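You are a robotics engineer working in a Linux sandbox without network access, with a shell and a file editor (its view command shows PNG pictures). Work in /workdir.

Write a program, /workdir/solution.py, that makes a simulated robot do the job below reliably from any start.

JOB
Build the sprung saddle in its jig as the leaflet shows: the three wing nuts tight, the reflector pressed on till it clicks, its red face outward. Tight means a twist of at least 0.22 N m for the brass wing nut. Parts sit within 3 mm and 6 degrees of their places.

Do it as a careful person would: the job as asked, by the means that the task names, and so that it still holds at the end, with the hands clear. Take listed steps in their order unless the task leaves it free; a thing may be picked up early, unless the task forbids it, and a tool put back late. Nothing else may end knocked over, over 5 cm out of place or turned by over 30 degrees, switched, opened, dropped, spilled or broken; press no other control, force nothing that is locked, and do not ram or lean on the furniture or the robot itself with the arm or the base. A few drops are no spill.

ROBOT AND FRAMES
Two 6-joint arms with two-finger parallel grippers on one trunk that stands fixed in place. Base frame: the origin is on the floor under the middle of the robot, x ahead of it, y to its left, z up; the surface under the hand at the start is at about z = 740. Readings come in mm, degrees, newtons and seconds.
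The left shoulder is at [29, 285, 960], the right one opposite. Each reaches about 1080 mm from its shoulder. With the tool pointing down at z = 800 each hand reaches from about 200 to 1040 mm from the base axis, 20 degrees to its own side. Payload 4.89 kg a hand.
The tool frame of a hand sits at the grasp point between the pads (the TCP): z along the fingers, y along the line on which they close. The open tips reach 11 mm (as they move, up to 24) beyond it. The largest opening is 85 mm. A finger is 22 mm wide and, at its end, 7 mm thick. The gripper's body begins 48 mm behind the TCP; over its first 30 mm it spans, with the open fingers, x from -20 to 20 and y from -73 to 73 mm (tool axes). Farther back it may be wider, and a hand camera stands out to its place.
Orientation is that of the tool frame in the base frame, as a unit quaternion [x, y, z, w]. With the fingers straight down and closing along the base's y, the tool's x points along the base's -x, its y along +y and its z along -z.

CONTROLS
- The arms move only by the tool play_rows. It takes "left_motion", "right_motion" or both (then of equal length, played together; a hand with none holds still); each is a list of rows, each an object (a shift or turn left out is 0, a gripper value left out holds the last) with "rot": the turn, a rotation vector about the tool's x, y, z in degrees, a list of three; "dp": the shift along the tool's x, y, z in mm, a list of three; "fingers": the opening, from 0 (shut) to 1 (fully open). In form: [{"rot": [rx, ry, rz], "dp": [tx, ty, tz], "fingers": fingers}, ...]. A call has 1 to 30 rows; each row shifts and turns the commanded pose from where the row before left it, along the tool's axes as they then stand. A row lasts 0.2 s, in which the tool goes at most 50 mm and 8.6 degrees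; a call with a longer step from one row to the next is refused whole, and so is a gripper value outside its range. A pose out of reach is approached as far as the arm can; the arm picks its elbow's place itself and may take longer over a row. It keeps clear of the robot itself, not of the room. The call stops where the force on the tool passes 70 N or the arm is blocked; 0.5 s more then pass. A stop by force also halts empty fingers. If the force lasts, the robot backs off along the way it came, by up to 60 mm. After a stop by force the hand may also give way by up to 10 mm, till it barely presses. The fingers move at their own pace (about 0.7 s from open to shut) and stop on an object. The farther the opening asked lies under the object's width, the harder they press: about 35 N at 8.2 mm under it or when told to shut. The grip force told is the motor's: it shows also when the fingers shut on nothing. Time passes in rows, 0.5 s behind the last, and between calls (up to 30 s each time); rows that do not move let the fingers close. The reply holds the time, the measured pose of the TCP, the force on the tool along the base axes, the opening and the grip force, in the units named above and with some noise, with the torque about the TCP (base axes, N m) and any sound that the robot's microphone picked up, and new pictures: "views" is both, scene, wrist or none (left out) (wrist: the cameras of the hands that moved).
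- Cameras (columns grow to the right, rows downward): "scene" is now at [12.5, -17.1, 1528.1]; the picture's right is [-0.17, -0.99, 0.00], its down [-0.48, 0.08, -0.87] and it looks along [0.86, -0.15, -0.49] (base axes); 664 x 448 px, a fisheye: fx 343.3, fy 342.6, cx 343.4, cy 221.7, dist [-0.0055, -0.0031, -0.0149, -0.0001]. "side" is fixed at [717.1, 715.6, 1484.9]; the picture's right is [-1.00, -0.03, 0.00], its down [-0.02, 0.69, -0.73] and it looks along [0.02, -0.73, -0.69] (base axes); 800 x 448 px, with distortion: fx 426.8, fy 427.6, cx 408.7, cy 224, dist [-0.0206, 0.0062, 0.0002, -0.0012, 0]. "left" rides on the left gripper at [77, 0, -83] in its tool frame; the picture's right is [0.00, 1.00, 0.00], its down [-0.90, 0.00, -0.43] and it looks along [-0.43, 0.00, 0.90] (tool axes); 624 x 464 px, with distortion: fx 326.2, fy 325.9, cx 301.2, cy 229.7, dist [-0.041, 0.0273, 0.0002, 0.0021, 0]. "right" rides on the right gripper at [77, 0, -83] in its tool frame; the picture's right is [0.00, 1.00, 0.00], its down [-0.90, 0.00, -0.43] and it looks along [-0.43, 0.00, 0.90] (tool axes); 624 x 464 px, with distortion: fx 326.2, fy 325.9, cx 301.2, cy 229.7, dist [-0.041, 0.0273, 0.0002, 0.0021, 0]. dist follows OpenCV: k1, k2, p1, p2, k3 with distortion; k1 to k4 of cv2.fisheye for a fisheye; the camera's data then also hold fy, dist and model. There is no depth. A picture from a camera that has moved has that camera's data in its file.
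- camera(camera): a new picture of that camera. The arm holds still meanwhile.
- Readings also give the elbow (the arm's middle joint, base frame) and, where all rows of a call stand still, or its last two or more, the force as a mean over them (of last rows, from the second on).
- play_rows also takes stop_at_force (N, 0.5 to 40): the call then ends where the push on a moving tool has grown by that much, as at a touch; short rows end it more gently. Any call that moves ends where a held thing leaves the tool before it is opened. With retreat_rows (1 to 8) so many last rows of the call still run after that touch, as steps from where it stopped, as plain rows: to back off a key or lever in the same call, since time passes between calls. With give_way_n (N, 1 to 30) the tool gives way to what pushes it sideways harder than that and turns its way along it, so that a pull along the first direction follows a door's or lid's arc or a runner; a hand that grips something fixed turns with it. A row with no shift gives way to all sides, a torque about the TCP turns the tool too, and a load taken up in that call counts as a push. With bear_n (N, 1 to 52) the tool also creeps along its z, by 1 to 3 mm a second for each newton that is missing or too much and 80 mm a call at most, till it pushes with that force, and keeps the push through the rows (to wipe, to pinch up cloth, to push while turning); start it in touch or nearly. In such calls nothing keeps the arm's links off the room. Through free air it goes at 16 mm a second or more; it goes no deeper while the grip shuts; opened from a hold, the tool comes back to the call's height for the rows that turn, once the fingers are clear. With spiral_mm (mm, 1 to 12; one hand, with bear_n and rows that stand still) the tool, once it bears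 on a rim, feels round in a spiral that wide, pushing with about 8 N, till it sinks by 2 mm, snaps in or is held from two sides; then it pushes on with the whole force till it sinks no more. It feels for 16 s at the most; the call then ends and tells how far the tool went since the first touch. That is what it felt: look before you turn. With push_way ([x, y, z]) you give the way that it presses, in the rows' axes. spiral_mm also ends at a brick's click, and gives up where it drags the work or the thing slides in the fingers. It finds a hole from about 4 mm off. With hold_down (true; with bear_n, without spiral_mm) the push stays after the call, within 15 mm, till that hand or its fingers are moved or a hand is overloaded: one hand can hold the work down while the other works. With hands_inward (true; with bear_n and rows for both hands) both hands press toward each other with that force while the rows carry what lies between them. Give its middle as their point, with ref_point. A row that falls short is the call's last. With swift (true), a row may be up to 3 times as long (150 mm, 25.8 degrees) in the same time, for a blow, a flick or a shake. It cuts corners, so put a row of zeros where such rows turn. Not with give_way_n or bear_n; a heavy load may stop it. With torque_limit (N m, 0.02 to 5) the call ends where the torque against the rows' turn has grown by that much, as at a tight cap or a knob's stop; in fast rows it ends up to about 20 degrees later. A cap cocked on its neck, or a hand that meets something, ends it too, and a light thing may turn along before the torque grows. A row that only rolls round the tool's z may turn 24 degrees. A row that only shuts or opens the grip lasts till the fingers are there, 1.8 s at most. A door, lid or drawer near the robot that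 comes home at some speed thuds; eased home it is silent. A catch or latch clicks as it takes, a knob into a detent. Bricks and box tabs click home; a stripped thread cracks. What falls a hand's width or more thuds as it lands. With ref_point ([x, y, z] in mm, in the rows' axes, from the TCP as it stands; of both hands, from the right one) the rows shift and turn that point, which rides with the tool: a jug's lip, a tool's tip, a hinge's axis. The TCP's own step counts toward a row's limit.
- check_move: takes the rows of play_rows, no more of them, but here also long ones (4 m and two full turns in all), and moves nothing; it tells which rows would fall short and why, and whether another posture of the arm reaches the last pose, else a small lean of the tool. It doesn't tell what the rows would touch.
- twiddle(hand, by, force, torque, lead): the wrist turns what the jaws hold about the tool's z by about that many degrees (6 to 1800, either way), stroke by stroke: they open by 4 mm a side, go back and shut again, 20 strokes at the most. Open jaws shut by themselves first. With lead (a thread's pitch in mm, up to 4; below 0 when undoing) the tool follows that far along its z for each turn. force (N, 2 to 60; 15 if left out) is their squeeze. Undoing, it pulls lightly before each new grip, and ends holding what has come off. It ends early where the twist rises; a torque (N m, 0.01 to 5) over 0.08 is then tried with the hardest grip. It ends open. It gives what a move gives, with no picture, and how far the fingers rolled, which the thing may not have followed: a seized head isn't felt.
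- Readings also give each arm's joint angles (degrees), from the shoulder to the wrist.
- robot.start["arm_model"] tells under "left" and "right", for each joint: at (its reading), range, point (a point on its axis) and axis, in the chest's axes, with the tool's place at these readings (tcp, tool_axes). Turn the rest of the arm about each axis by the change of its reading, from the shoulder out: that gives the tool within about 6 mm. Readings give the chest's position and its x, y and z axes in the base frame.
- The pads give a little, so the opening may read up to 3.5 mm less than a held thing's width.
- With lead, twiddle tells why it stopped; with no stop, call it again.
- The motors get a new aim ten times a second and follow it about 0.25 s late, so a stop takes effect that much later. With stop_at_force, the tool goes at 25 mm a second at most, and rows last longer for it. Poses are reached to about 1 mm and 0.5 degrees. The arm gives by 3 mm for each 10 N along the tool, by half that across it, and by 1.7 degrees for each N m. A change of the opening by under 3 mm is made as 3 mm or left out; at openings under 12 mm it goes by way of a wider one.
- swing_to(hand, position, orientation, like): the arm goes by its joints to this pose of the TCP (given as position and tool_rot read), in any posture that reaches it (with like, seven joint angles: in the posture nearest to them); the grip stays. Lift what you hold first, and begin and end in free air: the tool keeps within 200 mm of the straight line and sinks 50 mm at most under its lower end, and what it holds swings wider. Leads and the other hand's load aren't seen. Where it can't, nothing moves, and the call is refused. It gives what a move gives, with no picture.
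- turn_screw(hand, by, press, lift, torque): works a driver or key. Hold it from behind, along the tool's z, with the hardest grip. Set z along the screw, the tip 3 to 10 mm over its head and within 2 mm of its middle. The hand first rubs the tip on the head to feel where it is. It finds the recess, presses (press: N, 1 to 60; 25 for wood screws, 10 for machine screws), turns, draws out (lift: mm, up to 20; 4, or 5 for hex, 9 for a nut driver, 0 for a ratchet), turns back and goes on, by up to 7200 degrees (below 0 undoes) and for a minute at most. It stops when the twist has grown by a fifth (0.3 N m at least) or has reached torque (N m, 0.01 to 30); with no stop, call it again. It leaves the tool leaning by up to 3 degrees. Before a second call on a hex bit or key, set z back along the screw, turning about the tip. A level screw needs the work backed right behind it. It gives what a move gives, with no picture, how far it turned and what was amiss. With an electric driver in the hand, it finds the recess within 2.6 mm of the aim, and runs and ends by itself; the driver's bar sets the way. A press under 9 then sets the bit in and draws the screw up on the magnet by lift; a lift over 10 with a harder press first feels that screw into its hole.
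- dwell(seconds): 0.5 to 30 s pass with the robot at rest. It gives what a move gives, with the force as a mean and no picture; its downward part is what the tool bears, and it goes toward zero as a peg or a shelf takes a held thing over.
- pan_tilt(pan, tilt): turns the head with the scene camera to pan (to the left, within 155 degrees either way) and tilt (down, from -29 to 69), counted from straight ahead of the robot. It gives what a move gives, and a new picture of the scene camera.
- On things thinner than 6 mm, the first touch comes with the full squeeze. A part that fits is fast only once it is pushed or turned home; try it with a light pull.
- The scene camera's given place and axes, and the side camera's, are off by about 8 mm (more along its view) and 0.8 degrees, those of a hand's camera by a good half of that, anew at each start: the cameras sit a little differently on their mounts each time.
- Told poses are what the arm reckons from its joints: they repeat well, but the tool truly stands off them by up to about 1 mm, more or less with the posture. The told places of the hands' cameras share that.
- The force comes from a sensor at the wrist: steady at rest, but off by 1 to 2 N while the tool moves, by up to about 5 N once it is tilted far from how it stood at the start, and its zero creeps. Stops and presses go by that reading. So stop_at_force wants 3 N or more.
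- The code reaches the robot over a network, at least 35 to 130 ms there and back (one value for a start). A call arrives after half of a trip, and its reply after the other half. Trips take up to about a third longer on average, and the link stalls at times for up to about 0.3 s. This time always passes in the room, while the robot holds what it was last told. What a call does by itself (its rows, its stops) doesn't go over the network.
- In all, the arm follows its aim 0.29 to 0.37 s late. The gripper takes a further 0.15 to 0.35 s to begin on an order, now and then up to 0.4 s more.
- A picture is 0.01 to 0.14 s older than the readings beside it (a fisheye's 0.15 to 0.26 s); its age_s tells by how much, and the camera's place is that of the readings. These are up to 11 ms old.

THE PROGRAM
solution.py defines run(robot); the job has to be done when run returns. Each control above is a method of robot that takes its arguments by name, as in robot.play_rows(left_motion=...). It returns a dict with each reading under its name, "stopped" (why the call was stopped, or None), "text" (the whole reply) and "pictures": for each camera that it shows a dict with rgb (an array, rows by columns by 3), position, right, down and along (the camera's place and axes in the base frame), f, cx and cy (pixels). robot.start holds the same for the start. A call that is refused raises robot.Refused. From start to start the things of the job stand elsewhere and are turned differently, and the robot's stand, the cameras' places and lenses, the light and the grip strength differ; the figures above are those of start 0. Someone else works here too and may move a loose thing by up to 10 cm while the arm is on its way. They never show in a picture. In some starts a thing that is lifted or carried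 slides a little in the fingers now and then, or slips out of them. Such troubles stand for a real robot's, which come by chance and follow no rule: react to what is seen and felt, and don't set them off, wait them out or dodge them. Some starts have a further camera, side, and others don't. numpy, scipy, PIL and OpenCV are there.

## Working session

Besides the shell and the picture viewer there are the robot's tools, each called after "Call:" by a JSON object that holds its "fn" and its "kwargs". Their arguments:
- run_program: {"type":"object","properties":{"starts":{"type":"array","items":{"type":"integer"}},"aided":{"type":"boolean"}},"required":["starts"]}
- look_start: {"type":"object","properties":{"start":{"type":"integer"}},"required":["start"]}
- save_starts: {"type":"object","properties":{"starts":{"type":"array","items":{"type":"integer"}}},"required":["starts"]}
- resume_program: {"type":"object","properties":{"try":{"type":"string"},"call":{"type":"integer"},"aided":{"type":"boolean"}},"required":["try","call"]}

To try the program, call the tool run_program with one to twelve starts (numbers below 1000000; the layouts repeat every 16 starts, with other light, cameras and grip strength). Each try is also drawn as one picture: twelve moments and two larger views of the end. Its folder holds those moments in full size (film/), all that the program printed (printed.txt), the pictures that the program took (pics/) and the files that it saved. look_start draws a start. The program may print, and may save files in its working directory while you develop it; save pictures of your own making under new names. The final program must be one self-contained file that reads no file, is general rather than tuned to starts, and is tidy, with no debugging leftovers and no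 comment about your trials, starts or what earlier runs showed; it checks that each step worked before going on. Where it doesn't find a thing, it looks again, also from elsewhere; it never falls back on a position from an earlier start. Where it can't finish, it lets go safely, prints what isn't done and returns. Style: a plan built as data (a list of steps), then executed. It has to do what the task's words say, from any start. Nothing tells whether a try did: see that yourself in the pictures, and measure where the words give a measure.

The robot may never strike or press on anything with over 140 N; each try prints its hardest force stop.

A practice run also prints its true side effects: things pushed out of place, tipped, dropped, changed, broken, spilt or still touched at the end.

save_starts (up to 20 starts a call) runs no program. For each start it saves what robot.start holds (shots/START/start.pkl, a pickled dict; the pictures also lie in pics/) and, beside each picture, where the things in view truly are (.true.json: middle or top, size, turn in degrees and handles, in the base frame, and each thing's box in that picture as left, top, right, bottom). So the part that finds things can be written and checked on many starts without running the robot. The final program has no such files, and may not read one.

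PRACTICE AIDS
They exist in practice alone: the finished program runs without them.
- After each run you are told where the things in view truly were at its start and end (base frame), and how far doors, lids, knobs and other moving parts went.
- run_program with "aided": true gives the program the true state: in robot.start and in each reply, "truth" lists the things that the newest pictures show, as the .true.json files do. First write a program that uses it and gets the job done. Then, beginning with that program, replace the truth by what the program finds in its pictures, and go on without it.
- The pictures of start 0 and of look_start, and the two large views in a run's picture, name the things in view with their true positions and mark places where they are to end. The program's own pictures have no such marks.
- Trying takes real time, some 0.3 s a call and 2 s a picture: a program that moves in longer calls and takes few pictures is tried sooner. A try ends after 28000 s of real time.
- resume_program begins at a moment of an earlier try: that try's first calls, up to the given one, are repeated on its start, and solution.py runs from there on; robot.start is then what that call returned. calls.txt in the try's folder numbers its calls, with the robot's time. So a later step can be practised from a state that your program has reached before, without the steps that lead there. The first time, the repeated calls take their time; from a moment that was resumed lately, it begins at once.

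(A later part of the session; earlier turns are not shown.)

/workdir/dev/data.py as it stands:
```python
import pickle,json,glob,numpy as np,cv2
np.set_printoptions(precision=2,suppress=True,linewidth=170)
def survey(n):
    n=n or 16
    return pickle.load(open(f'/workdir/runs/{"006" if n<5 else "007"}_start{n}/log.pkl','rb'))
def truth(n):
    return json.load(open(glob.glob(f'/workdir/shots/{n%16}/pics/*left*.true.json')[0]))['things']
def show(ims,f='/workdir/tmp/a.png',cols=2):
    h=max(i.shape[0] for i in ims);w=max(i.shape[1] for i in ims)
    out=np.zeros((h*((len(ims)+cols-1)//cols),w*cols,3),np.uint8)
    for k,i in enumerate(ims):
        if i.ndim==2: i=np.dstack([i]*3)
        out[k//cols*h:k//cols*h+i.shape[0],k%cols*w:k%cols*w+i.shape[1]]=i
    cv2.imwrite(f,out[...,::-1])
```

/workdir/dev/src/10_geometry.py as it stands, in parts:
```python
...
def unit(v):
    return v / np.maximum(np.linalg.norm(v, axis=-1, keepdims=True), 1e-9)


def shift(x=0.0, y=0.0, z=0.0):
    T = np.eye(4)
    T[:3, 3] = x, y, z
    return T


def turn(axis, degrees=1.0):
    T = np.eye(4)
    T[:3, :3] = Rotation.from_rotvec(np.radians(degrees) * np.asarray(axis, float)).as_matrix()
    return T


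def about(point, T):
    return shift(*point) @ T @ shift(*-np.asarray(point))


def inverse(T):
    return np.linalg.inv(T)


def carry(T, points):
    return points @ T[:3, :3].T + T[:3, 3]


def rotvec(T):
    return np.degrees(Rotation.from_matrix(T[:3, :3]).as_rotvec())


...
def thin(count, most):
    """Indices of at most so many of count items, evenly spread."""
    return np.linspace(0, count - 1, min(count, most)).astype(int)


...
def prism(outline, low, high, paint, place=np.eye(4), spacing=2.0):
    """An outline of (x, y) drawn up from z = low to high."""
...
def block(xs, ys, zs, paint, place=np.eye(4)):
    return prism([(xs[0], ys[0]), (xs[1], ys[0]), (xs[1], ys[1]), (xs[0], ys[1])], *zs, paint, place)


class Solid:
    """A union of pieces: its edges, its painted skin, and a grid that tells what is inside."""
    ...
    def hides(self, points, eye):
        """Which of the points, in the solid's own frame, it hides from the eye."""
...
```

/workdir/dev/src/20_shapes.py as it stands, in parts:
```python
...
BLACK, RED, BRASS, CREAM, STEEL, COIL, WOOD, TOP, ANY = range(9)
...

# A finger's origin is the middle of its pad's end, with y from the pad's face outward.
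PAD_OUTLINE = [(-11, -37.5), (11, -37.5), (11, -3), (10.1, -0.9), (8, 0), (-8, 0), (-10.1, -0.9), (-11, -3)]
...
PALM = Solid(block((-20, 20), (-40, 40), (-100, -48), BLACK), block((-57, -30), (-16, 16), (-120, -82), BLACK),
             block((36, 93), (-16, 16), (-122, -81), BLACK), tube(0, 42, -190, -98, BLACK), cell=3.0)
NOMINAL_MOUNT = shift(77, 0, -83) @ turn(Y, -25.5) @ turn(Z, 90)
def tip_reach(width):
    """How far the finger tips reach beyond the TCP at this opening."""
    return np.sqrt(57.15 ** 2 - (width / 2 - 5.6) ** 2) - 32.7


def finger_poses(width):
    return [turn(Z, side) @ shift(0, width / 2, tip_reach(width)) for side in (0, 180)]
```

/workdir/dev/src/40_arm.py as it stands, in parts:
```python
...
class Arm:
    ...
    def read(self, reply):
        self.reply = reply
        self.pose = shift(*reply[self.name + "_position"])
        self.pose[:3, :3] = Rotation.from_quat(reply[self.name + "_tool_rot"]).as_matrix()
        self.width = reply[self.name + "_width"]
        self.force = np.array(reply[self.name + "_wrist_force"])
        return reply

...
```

View /workdir/tmp/a.png

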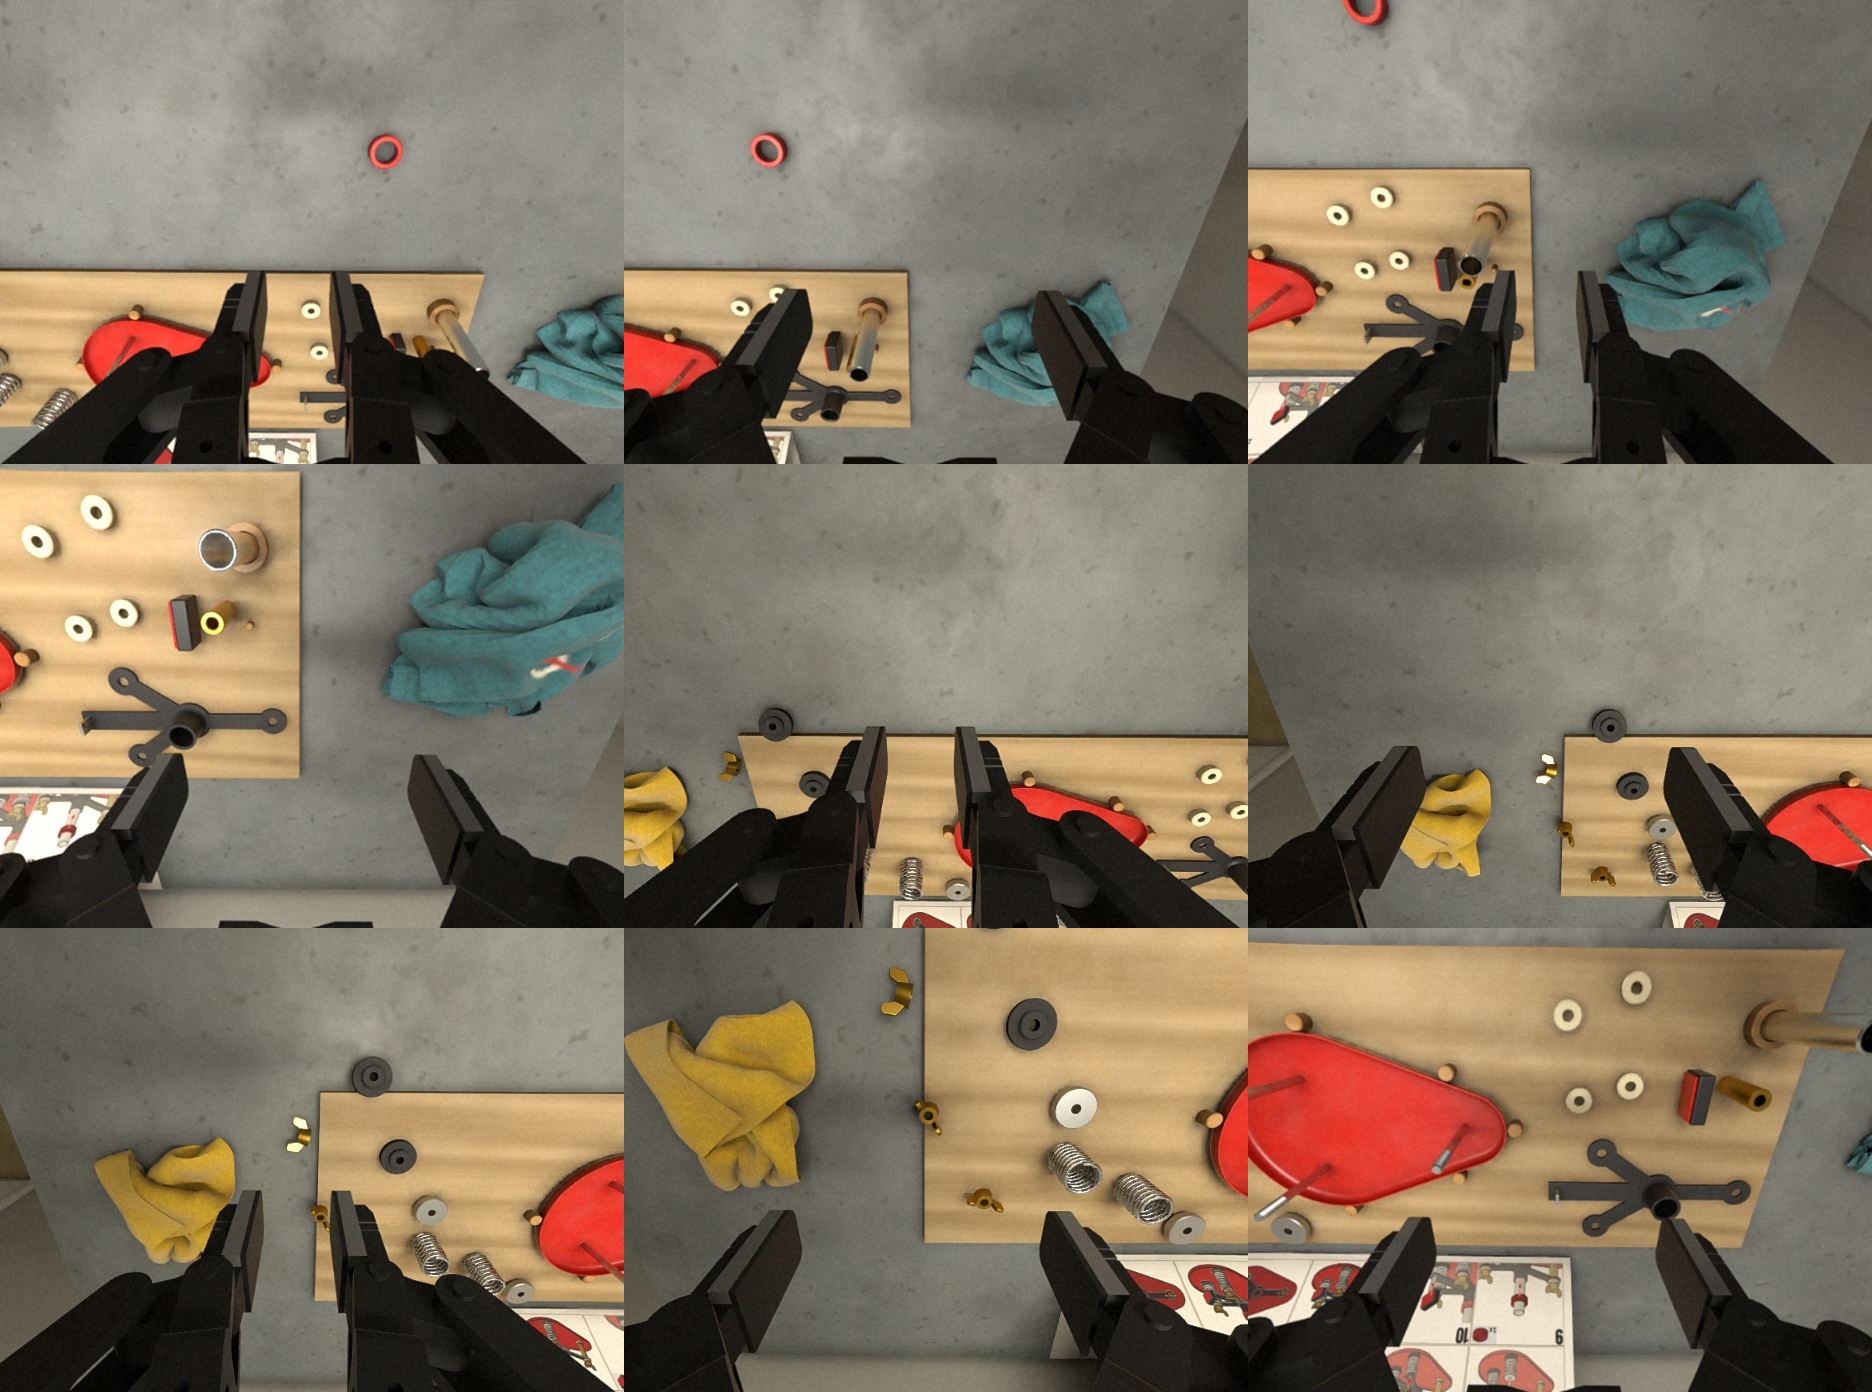

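```bash
cd /workdir && cat > dev/src/30_views.py <<'EOF'


# ---------------------------------------------------------------- pictures, and fitting solids to their edges

def sample(image, pixels):
    """The image at an array of (column, row)."""
    flat = pixels.reshape(-1, 2).astype(np.float32)
    grid = np.resize(flat, (len(flat) // 1024 + 1, 1024, 2))
    values = cv2.remap(image, grid, None, cv2.INTER_LINEAR)
    return values.reshape(-1, *image.shape[2:])[:len(flat)].reshape(pixels.shape[:-1] + image.shape[2:])


class View:
    """A picture from a hand's camera, with the pose and the opening that the hand had."""

    def __init__(self, arm, picture):
        self.arm, self.hand, self.width, self.rgb = arm, arm.pose, arm.width, picture["rgb"]
        self.focal, self.centre = np.array([picture["f"], picture["fy"]]), np.array([picture["cx"], picture["cy"]])
        self.dist, self.size = picture["dist"], np.array(self.rgb.shape[1::-1])
        smooth = cv2.GaussianBlur(self.rgb.astype(np.float32), (0, 0), 0.6)
        self.slopes = [cv2.Scharr(smooth, cv2.CV_32F, *way) / 32 for way in ((1, 0), (0, 1))]

    @property
    def eye(self):
        return carry(self.hand, self.arm.mount[:3, 3])

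    def project(self, points):
        q = (points - self.eye) @ (self.hand @ self.arm.mount)[:3, :3]
        x, y = (np.clip(q[..., i] / np.maximum(q[..., 2], 1), -2, 2) for i in (0, 1))
        k1, k2, p1, p2 = self.dist[:4]
        r = x * x + y * y
        f = 1 + k1 * r + k2 * r * r + 2 * (p1 * y + p2 * x)
        return np.stack([x * f + p2 * r, y * f + p1 * r], -1) * self.focal + self.centre

    def shows(self, points):
        """Which of the points lie in the picture and clear of the fingers."""
        pixels = self.project(points)
        seen = np.all((pixels > 3) & (pixels < self.size - 4), 1)
        for finger in finger_poses(self.width):
            back = inverse(self.hand @ finger)
            seen[seen] = ~FINGER.hides(carry(back, points[seen]), carry(back, self.eye))
        return seen

    def contour(self, solid, pose, most=400, cover=()):
        """The solid's edges that this view has to show: their points, their ways, and which are outline."""
        eye, edges = carry(inverse(pose), self.eye), solid.edges
        a, b = (np.sum((eye - edges[:, 0]) * edges[:, i], 1) > 0 for i in (2, 3))
        keep = np.flatnonzero((a != b) | (a & b & solid.sharp))
        keep = keep[thin(len(keep), most)]
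        keep = keep[~solid.hides(edges[keep, 0], eye)]
        keep = keep[self.shows(carry(pose, edges[keep, 0]))]
        for other, place in cover:
            keep = keep[~other.hides(carry(inverse(place) @ pose, edges[keep, 0]), carry(inverse(place), self.eye))]
        return carry(pose, edges[keep, 0]), edges[keep, 1] @ pose[:3, :3].T, (a != b)[keep]

    def match(self, points, ways, reach):
        """For each edge point: how far off the picture's edge lies, how that changes with the point, its weight."""
        pixels = self.project(points)
        moves = (self.project(points[:, None] + 0.1 * np.eye(3)) - pixels[:, None]) / 0.1
        along = unit(np.einsum("ni,nij->nj", ways, moves))
        across = along[:, ::-1] * [1, -1]
        steps = np.arange(-reach - 0.5, reach + 0.6, 0.5)
        gx, gy = (sample(slope, pixels[:, None] + across[:, None] * steps[:, None]) for slope in self.slopes)
        rise, skew = (np.linalg.norm(gx * d[:, None, :1] + gy * d[:, None, 1:], axis=2) for d in (across, along))
        rise = cv2.GaussianBlur(rise, (3, 1), 0, borderType=cv2.BORDER_REPLICATE)
        inner = rise[:, 1:-1]
        peaks = (inner >= rise[:, :-2]) & (inner > rise[:, 2:]) & (inner > 1.7 * skew[:, 1:-1]) & (inner > 1.5)
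        best = (np.sqrt(inner) * peaks * np.exp(-1.5 * (steps[1:-1] / reach) ** 2)).argmax(1) + 1
        a, b, c = (rise[np.arange(len(points)), best + i] for i in (-1, 0, 1))
        offsets = steps[best] + np.clip(0.25 * (a - c) / np.minimum(a - 2 * b + c, -1e-6), -0.5, 0.5)
        return offsets, np.einsum("nij,nj->ni", moves, across), peaks.any(1) * b * b / (b * b + 16)


def fit(sights, pose, slack, reaches=(5, 3, 2, 1.5), cover=()):
    """Moves a pose till the solids' edges lie on those of the pictures.

    sights: (view, solid, the frame that the pose is counted in). slack: how far the pose may be off, along and
    about that frame's axes. Returns the pose and the share of the edges that the pictures bear out."""
    stiff, total, share = np.diag(1 / np.square(slack)), np.zeros(6), 0.0
    for reach in reaches:
        middle, rows = carry(pose, sights[0][1].middle), []
        for view, solid, frame in sights:
            points, ways, outline = view.contour(solid, frame @ pose, 400 + 4 * int(solid.radius), cover)
            if len(points):
                offsets, pull, weights = view.match(points, ways, reach)
                pull = pull @ frame[:3, :3]
                lever = np.radians(np.cross(carry(inverse(frame), points) - middle, pull))
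                rows.append(np.c_[pull, lever, offsets, weights, 0.4 + 0.6 * outline])
        if sum(map(len, rows)) < 20:
            return pose, 0.0
        rows, step = np.concatenate(rows), np.zeros(6)
        slopes, (offsets, weights, counts) = rows[:, :6], rows[:, 6:].T
        for _ in range(6):
            w = weights * counts / (1 + ((offsets - slopes @ step) / (reach / 3)) ** 2) / reach
            step = np.linalg.solve(slopes.T @ (slopes * w[:, None]) + stiff, slopes.T @ (offsets * w) - stiff @ total)
        pose, total = shift(*step[:3]) @ about(middle, turn(step[3:])) @ pose, total + step
        share = np.average(weights * np.exp(-(offsets - slopes @ step) ** 2), weights=counts)
    return pose, share


def find_mount(views):
    """Where a hand's camera truly sits, from the finger pads that it sees at several openings."""
    sights = [(view, Solid(*[pad(place) for place in finger_poses(view.width)], cell=1.0), view.hand) for view in views]
    error, share = fit(sights, np.eye(4), (8, 8, 8, 0.6, 0.6, 0.6), (20, 14, 9, 6, 4, 3, 2, 1.5, 1.5))
    return inverse(error) @ views[0].arm.mount, share
EOF
python - <<'EOF'
import re
p='/workdir/dev/src/20_shapes.py';s=open(p).read()
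old=s[s.index("# A finger's origin"):s.index("PALM = ")]
new='''

def pad(place=np.eye(4)):
    """A finger's origin is the middle of its pad's end, with y from the pad's face outward."""
    outline = [(-11, -37.5), (11, -37.5), (11, -3), (10.1, -0.9), (8, 0), (-8, 0), (-10.1, -0.9), (-11, -3)]
    return prism(outline, -6.65, -0.05, BLACK, place @ turn(X, 90))


FINGER = Solid(pad(), block((-8.5, 8.5), (6, 14), (-38, -5), BLACK),
               prism([(0, -85), (42, -85), (34, -41), (14, -35), (0, -38)], -19.5, 19.5, BLACK,
                     turn(Z, 90) @ turn(X, 90), 4), cell=1.0)
'''
s=s.replace("\n"+old,new);open(p,'w').write(s)
EOF
cat > dev/lib.py <<'EOF'
import sys,glob,time;sys.path.insert(0,'/workdir/dev')
from data import *
for _f in sorted(glob.glob('/workdir/dev/src/*.py')): exec(compile(open(_f).read(),_f,'exec'))
class FA:
    def __init__(s,name): s.name=name;s.mount=NOMINAL_MOUNT;s.side=1 if name=='left' else -1
def camrot(p):
    C=np.c_[p['right'],p['down'],p['along']];U,_,V=np.linalg.svd(C);return U@V@NOMINAL_MOUNT[:3,:3].T
def views_of(L,arms=None):
    arms=arms or {n:FA(n) for n in('left','right')};out=[]
    for l in L:
        a=arms[l['arm']];a.pose=l['pose'].copy();a.width=l['width'];a.pose[:3,:3]=camrot(l['pic']);out.append(View(a,l['pic']))
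    return out,arms
def overlay(v,items,box=None,g=0.7,size=300,pts=None):
    im=(255*(v.rgb/255)**g).astype(np.uint8)
    U=np.concatenate([v.project(v.contour(S,T,1000)[0]) for S,T in items]+([v.project(pts)] if pts is not None else []))
    if box is None:
        if not len(U): return np.zeros((size,size,3),np.uint8)
        c=(U.min(0)+U.max(0))/2;h=(U.max(0)-U.min(0)).max()/2+10;s=size/(2*h);wh=(size,size)
    elif box=='all': c=np.array([312,312]);h=312;s=1;wh=(624,464)
    else: c=np.array(box[:2]);h=box[2];s=size/(2*h);wh=(size,size)
    A=np.array([[s,0,-s*(c[0]-h)],[0,s,-s*(c[1]-h)]],float)
    im=cv2.warpAffine(im,A,wh,flags=cv2.INTER_CUBIC)
    for u in U@A[:,:2].T+A[:,2]: cv2.circle(im,(int(u[0]*16),int(u[1]*16)),10,(0,255,0),-1,cv2.LINE_AA,4)
    return im
def mount6(m):
    return np.r_[m[:3,3]-NOMINAL_MOUNT[:3,3],rotvec(m@inverse(NOMINAL_MOUNT))]
EOF
cat > /tmp/t.py <<'EOF'
import time;t=time.time()
exec(open('/workdir/dev/lib.py').read());print('load',time.time()-t)
D=[]
for n in range(16):
    L=survey(n);D+=[np.r_[rotvec(inverse(l['pose'])@np.block([[camrot(l['pic']),np.zeros((3,1))],[np.zeros(3),1]]))] for l in L]
    V,A=views_of(L)
    for a in A.values():
        t=time.time();vs=[v for v in V if v.arm is a]
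        m,sh=find_mount(vs);m2,sh2=find_mount([vs[0],vs[1],vs[6]]);a.mount=m
        print(n,a.name,mount6(m),round(sh,2),mount6(m2)-mount6(m),round(time.time()-t,1))
print(np.mean(D,0),np.std(D,0))
ims=[]
for v in (V[2],V[4],V[12],V[13]):
    ims.append(overlay(v,[(FINGER,v.hand@f) for f in finger_poses(v.width)]+[(PALM,v.hand)],'all',g=0.45))
show(ims)
EOF
python /tmp/t.py
```

```text
load 1.4220976829528809
0 left [-0.61  2.96 -3.14 -0.12  0.44  0.54] 0.65 [ 0.03 -0.08  0.74  0.03 -0.05 -0.07] 0.3
0 right [-4.18  0.99  4.62  0.1   0.06  0.18] 0.69 [-0.24 -0.08  0.41 -0.06  0.23 -0.  ] 0.3
1 left [-0.01 -3.66  3.2   0.07 -0.63 -0.94] 0.38 [-5.06  0.56  1.93 -0.09  0.81  1.41] 0.3
1 right [ 0.91 -4.46 -8.55 -0.01  0.55 -0.29] 0.76 [-1.98  0.43  4.25  0.   -0.53 -0.89] 0.3
2 left [-3.52  1.04 -3.06 -0.15  0.3   0.09] 0.7 [-0.24  0.12  0.46  0.06  0.24  0.02] 0.3
2 right [-4.21 -2.27  8.92  0.33 -0.3  -1.05] 0.34 [-4.89 -0.02 -0.13 -0.59  1.03  1.47] 0.3
3 left [-2.63 -1.12  5.11  0.31  0.25 -0.36] 0.69 [-0.34  0.03 -0.26 -0.01  0.3   0.03] 0.3
3 right [ 3.66  3.47  1.16  0.31 -0.1  -0.08] 0.74 [ 0.11 -0.14  0.05 -0.02 -0.08 -0.05] 0.2
4 left [-4.67  0.36  1.58  0.02  0.32  0.13] 0.68 [-0.37  0.03 -0.15  0.01  0.35  0.  ] 0.3
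4 right [-3.22 -0.55 -3.67  0.    0.33 -0.11] 0.71 [-0.14 -0.07 -0.04 -0.04  0.18 -0.01] 0.3
5 left [ 1.75  0.88 -5.22 -0.05  0.73 -0.32] 0.73 [ 0.26  0.08  0.92  0.04 -0.22  0.01] 0.3
5 right [-6.33  2.16  2.4   0.16  0.82 -0.07] 0.73 [ 0.21 -0.13  0.15 -0.08 -0.11 -0.02] 0.3
6 left [-4.51  0.42  8.49  0.03  0.13 -0.33] 0.71 [ 0.35  0.    0.1   0.01 -0.23 -0.01] 0.3
6 right [ 1.3   0.23 -4.43  0.43 -0.39 -0.23] 0.69 [ 0.09  0.   -0.33 -0.01  0.04  0.01] 0.3
7 left [ 2.23 -0.19 -3.41 -0.36  0.15 -0.28] 0.69 [-0.35  0.13 -0.29  0.05  0.32  0.03] 0.3
7 right [ 0.53  3.9   3.48 -0.33  0.19 -0.4 ] 0.65 [ 3.54 -1.43 -6.39  0.42 -0.35  0.48] 0.3
8 left [ 2.47 -2.56 -3.15  0.06 -0.24  0.56] 0.55 [ 0.01 -0.25 -0.04 -0.11 -0.03 -0.07] 0.3
8 right [ 0.86  2.96  0.66 -0.73  0.43  0.43] 0.71 [-0.05 -0.07 -0.03  0.02  0.06 -0.06] 0.3
9 left [ 3.65  4.54 -2.54 -0.06  0.07  0.14] 0.68 [ 0.05 -0.4   0.97 -0.09 -0.01 -0.16] 0.2
9 right [-3.4  -2.19  6.44  0.32  0.32 -0.14] 0.66 [ 0.02 -0.1   0.04 -0.04  0.   -0.03] 0.2
10 left [ 1.98  2.1  -3.88 -0.24 -0.04  0.2 ] 0.74 [-0.51  0.06  0.06  0.01  0.4   0.01] 0.3
10 right [ 0.72  3.18 -4.94  0.24  0.24 -0.17] 0.68 [-0.22  0.07  0.01  0.01  0.23  0.03] 0.2
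11 left [ 1.74  5.57 -5.89  0.16  0.37  0.04] 0.67 [ 0.27 -0.2   1.25 -0.01 -0.26 -0.1 ] 0.3
11 right [-5.86 -1.96  3.32  0.36  0.16 -0.41] 0.68 [ 0.11  0.    1.03 -0.05 -0.13  0.04] 0.3
12 left [-2.34 -1.96  4.35  0.09  0.48  0.22] 0.63 [ 0.02 -0.16  0.33 -0.04 -0.07 -0.06] 0.3
12 right [ 4.6  -3.02 -2.68 -0.22 -0.12 -0.01] 0.41 [ 0.09 -0.32 -0.   -0.08 -0.07 -0.12] 0.2
13 left [ 2.02 -2.79  0.94  0.14  0.18  0.13] 0.63 [-0.38  0.13  0.32  0.16  0.35 -0.05] 0.2
13 right [ 1.39  0.74 -7.05  0.44  0.34 -0.04] 0.68 [-0.22 -0.12  0.81 -0.08  0.19 -0.01] 0.3
14 left [ 0.66 -1.23  2.12  0.25  0.01  0.69] 0.44 [-0.03 -0.18 -0.02 -0.09 -0.01 -0.06] 0.2
14 right [ 2.17 -0.5  -0.39  0.4  -0.5  -0.03] 0.7 [-0.21 -0.25 -0.09 -0.08  0.12 -0.08] 0.2
15 left [-3.08 -0.91 -0.13  0.25  0.64  0.24] 0.7 [ 0.03  0.04  0.79  0.03 -0.05 -0.  ] 0.2
15 right [-5.56  0.36  7.12 -0.16 -0.48  0.55] 0.75 [-0.15 -0.02 -0.24 -0.01  0.17 -0.  ] 0.3
[-0.01  0.04 -0.02] [0.07 0.06 0.06]
```

View /workdir/tmp/a.png

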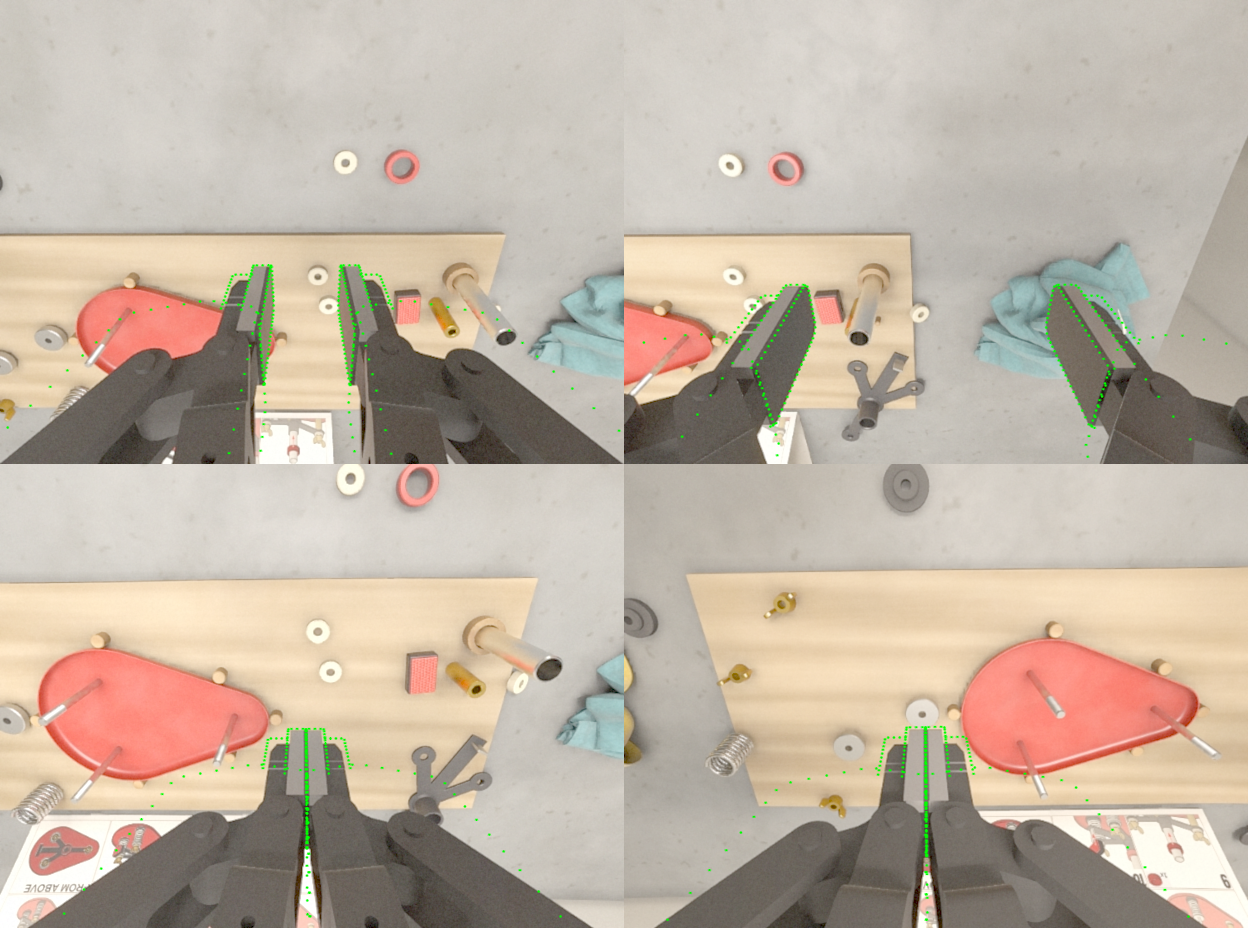

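```bash
cd /workdir && cat >> dev/lib.py <<'EOF'
def rect(v,o,u,w,ur,vr,s=4,g=0.7,grid=10):
    o,u,w=map(np.array,(o,u,w))
    U,W=np.meshgrid(np.arange(ur[0]*s,ur[1]*s)/s,np.arange(vr[1]*s,vr[0]*s,-1)/s)
    uv=v.project(o+U[...,None]*u+W[...,None]*w).astype(np.float32)
    im=cv2.remap(v.rgb,uv,None,cv2.INTER_CUBIC);im=(255*(im/255)**g).astype(np.uint8);ov=im.copy()
    if not grid: return im
    xs=range(int(np.ceil(ur[0]/grid))*grid,ur[1],grid);ys=range(int(np.ceil(vr[0]/grid))*grid,vr[1],grid)
    for a in xs: cv2.line(ov,(int((a-ur[0])*s),0),(int((a-ur[0])*s),im.shape[0]),(0,255,255),1)
    for a in ys: cv2.line(ov,(0,int((vr[1]-a)*s)),(im.shape[1],int((vr[1]-a)*s)),(0,255,255),1)
    im=cv2.addWeighted(im,0.75,ov,0.25,0)
    for a in xs: cv2.putText(im,str(a),(int((a-ur[0])*s),10),0,0.35,(0,0,255))
    for a in ys: cv2.putText(im,str(a),(0,int((vr[1]-a)*s)),0,0.35,(0,0,255))
    return im
EOF
cat > /tmp/t.py <<'EOF'
exec(open('/workdir/dev/lib.py').read())
V,A=views_of(survey(15));a=A['left'];a.mount=find_mount([v for v in V if v.arm is a])[0]
ims=[]
for v in (V[4],V[12]):
  for x in (7.5,13.5,19.5):
    H=v.hand;o=carry(H,np.array([x,v.width/2,tip_reach(v.width)]))
    ims.append(rect(v,o,H[:3,1],H[:3,2],(-30,60),(-100,5),s=6,g=0.4))
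show(ims,cols=3)
EOF
python /tmp/t.py
```

```text
(no output)
```

View /workdir/tmp/a.png

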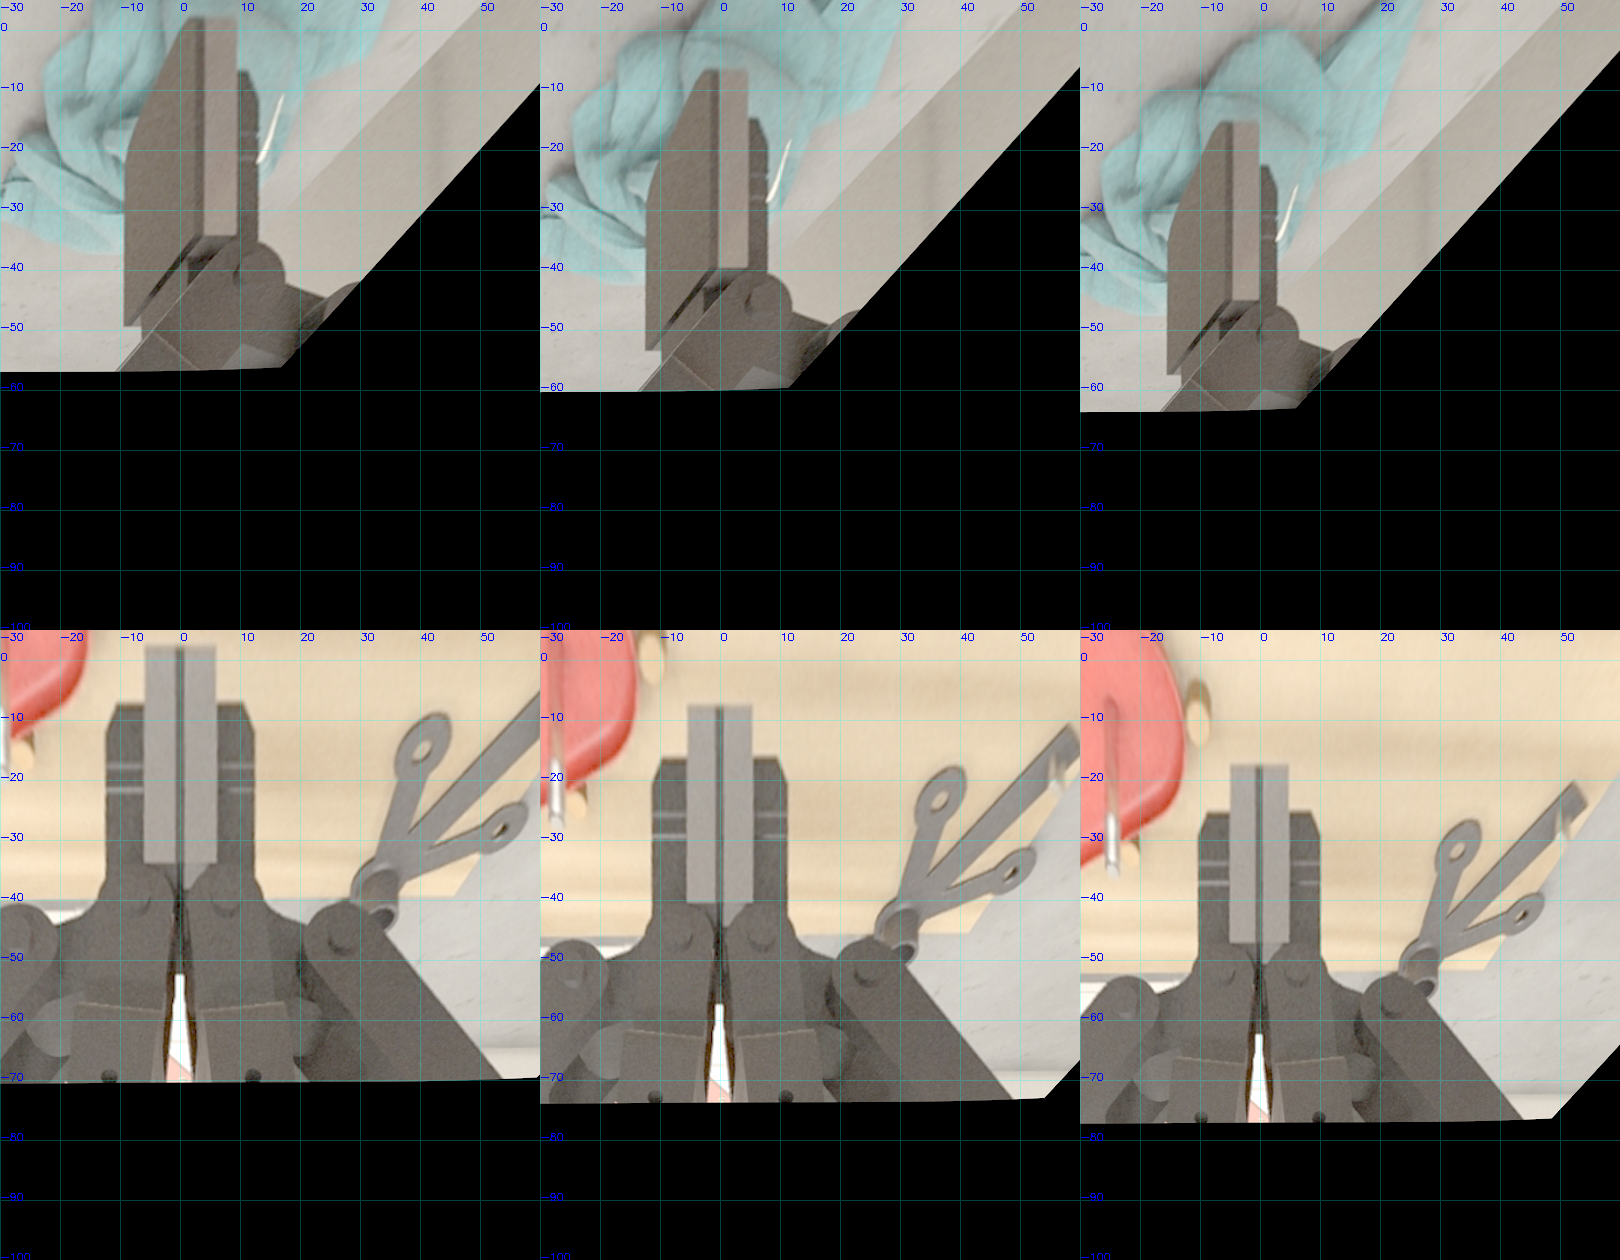

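```bash
cd /workdir && python - <<'EOF'
p='/workdir/dev/src/20_shapes.py';s=open(p).read()
old=s[s.index("FINGER = "):s.index("PALM = ")]
new='''KNUCKLE = [(0, -40), (-13, -60), (-13, -78), (53, -78), (29, -45.5), (14, -44.5), (11, -38.5)]
FINGER = Solid(pad(), block((-7.5, 7.5), (6, 13), (-42, -7), BLACK),
               prism(KNUCKLE, -13.5, 13.5, BLACK, turn(Z, 90) @ turn(X, 90), 3), cell=0.8)
'''
s=s.replace(old,new);open(p,'w').write(s)
p='/workdir/dev/src/30_views.py';s=open(p).read()
old=s[s.index("    error, share = fit(sights, np.eye(4)"):]
new='''    slack = (8, 8, 8, 0.6, 0.6, 0.6)
    tries = [fit(sights[:3], shift(x, y, z), slack, (14, 9, 6, 4, 3, 2))
             for x in (-3, 3) for y in (-2, 2) for z in (-6, 0, 6)]
    error, share = fit(sights, max(tries, key=lambda tried: tried[1])[0], slack, (3, 2, 1.5, 1.5))
    return inverse(error) @ views[0].arm.mount, share
'''
s=s.replace(old,new);open(p,'w').write(s)
EOF
cat > /tmp/t.py <<'EOF'
exec(open('/workdir/dev/lib.py').read())
M={}
for n in range(16):
    V,A=views_of(survey(n))
    for a in A.values():
        t=time.time();vs=[v for v in V if v.arm is a]
        m,sh=find_mount(vs);m2,sh2=find_mount([vs[0],vs[1],vs[6]]);a.mount=m;M[n,a.name]=m
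        print(n,a.name,mount6(m),round(sh,2),mount6(m2)-mount6(m),round(time.time()-t,1))
pickle.dump(M,open('dev/mounts.pkl','wb'));print(np.mean([mount6(m) for m in M.values()],0),np.std([mount6(m) for m in M.values()],0))
ims=[]
for v in (V[2],V[4],V[12],V[13]):
    ims.append(overlay(v,[(FINGER,v.hand@f) for f in finger_poses(v.width)]+[(PALM,v.hand)],'all',g=0.45))
show(ims)
EOF
python /tmp/t.py
```

```text
0 left [-0.85  2.98 -3.3  -0.13  0.63  0.56] 0.64 [-0.29 -0.05 -0.03  0.01  0.19 -0.03] 0.8
0 right [-4.27  1.03  4.67  0.12  0.16  0.19] 0.7 [-0.34 -0.07 -0.05 -0.06  0.3   0.01] 0.8
1 left [ 0.32 -3.93  3.33 -0.03 -0.92 -1.03] 0.4 [-5.49  0.86  1.39  0.01  1.23  1.51] 0.8
1 right [ 0.64 -4.56 -8.77 -0.03  0.75 -0.33] 0.76 [ 0.    0.1  -0.18  0.02  0.08  0.06] 0.8
2 left [-3.94  1.26 -3.42 -0.1   0.67  0.21] 0.67 [-0.35  0.03 -0.22  0.04  0.31 -0.01] 0.8
2 right [-5.17 -3.    6.89 -0.32  0.48 -1.03] 0.36 [-4.83  0.74  1.43  0.05  1.08  1.48] 0.8
3 left [-3.07 -1.15  5.    0.34  0.68 -0.41] 0.71 [-0.16  0.03 -0.13  0.    0.13  0.01] 0.8
3 right [ 3.56  3.69  1.04  0.37 -0.01  0.01] 0.7 [-0.08 -0.12  0.83 -0.07  0.09 -0.03] 0.8
4 left [-4.68  0.42  1.63  0.04  0.36  0.15] 0.68 [-0.55  0.   -0.42 -0.    0.48 -0.  ] 0.8
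4 right [-3.38 -0.57 -3.78 -0.    0.45 -0.12] 0.69 [-0.24 -0.07 -0.26 -0.03  0.25 -0.02] 0.8
5 left [ 2.05  0.63 -5.05 -0.11  0.49 -0.42] 0.72 [-0.21  0.1   0.03  0.06  0.13  0.01] 0.8
5 right [-6.43  2.3   1.68  0.25  0.91 -0.05] 0.67 [-0.33 -0.16 -0.31 -0.09  0.34 -0.03] 0.8
6 left [-4.65  0.45  8.41  0.07  0.28 -0.33] 0.69 [-0.13  0.12 -0.21  0.08  0.21  0.01] 0.8
6 right [ 1.32  0.23 -4.41  0.44 -0.4  -0.24] 0.67 [ 0.15  0.05 -0.29  0.02  0.    0.02] 0.9
7 left [ 2.31 -0.3  -3.33 -0.39  0.08 -0.32] 0.7 [-0.21  0.03 -0.23  0.01  0.17  0.  ] 0.8
7 right [ 5.23  1.2  -1.26 -0.29 -0.05 -0.82] 0.43 [ 0.07  0.26 -0.04  0.12 -0.04  0.06] 0.8
8 left [ 2.44 -2.49 -3.18  0.08 -0.2   0.6 ] 0.54 [ 0.31 -0.15  0.34 -0.08 -0.24 -0.03] 0.8
8 right [ 0.61  2.67  0.52 -0.84  0.67  0.35] 0.73 [-0.22 -0.41 -0.18 -0.1   0.23 -0.17] 0.8
9 left [ 3.94  4.47 -2.31 -0.09 -0.14  0.13] 0.7 [-0.33 -0.16  0.67 -0.04  0.27 -0.07] 0.8
9 right [-3.39 -2.28  5.71  0.27  0.34 -0.17] 0.65 [-0.34  0.1   0.07  0.04  0.3   0.03] 0.9
10 left [ 1.83  2.26 -4.01 -0.22  0.08  0.28] 0.72 [-0.64 -0.04 -0.43  0.    0.51 -0.03] 0.8
10 right [ 0.54  3.11 -5.13  0.24  0.38 -0.21] 0.67 [-0.38  0.24 -0.26  0.05  0.34  0.09] 0.8
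11 left [ 1.43  5.51 -6.18  0.16  0.6   0.01] 0.72 [-0.26  0.09  0.02  0.06  0.14  0.02] 0.8
11 right [-5.68 -2.05  3.38  0.32  0.01 -0.44] 0.65 [-0.52 -0.    0.03 -0.03  0.42  0.02] 0.9
12 left [-2.42 -1.96  4.19  0.09  0.55  0.22] 0.65 [-0.13 -0.01  0.15 -0.01  0.05 -0.01] 0.9
12 right [-0.69 -5.81  1.15 -0.42  0.58 -0.34] 0.64 [-0.1   0.22  0.8   0.14  0.11  0.04] 0.9
13 left [ 1.53 -2.52  0.76  0.32  0.6   0.15] 0.66 [-0.24  0.19  0.15  0.09  0.21  0.03] 0.8
13 right [ 0.52  0.72 -7.57  0.43  1.01 -0.05] 0.68 [ 0.1  -0.04  0.65 -0.07 -0.1   0.03] 0.9
14 left [ 0.58 -1.2   1.92  0.21  0.07  0.73] 0.42 [-4.9  -2.53  4.63  0.11  0.69 -0.42] 0.9
14 right [ 2.44 -0.6  -0.09  0.38 -0.72 -0.08] 0.73 [-0.15 -0.42 -0.07 -0.15  0.1  -0.13] 0.9
15 left [-3.07 -0.83 -0.29  0.25  0.63  0.28] 0.66 [-0.65 -0.01 -0.28  0.03  0.51 -0.03] 0.9
15 right [-5.51  0.4   7.22 -0.15 -0.51  0.57] 0.74 [-0.22  0.03 -0.29 -0.01  0.24  0.02] 0.8
[-0.81  0.   -0.14  0.04  0.27 -0.06] [3.18 2.59 4.43 0.29 0.46 0.43]
```

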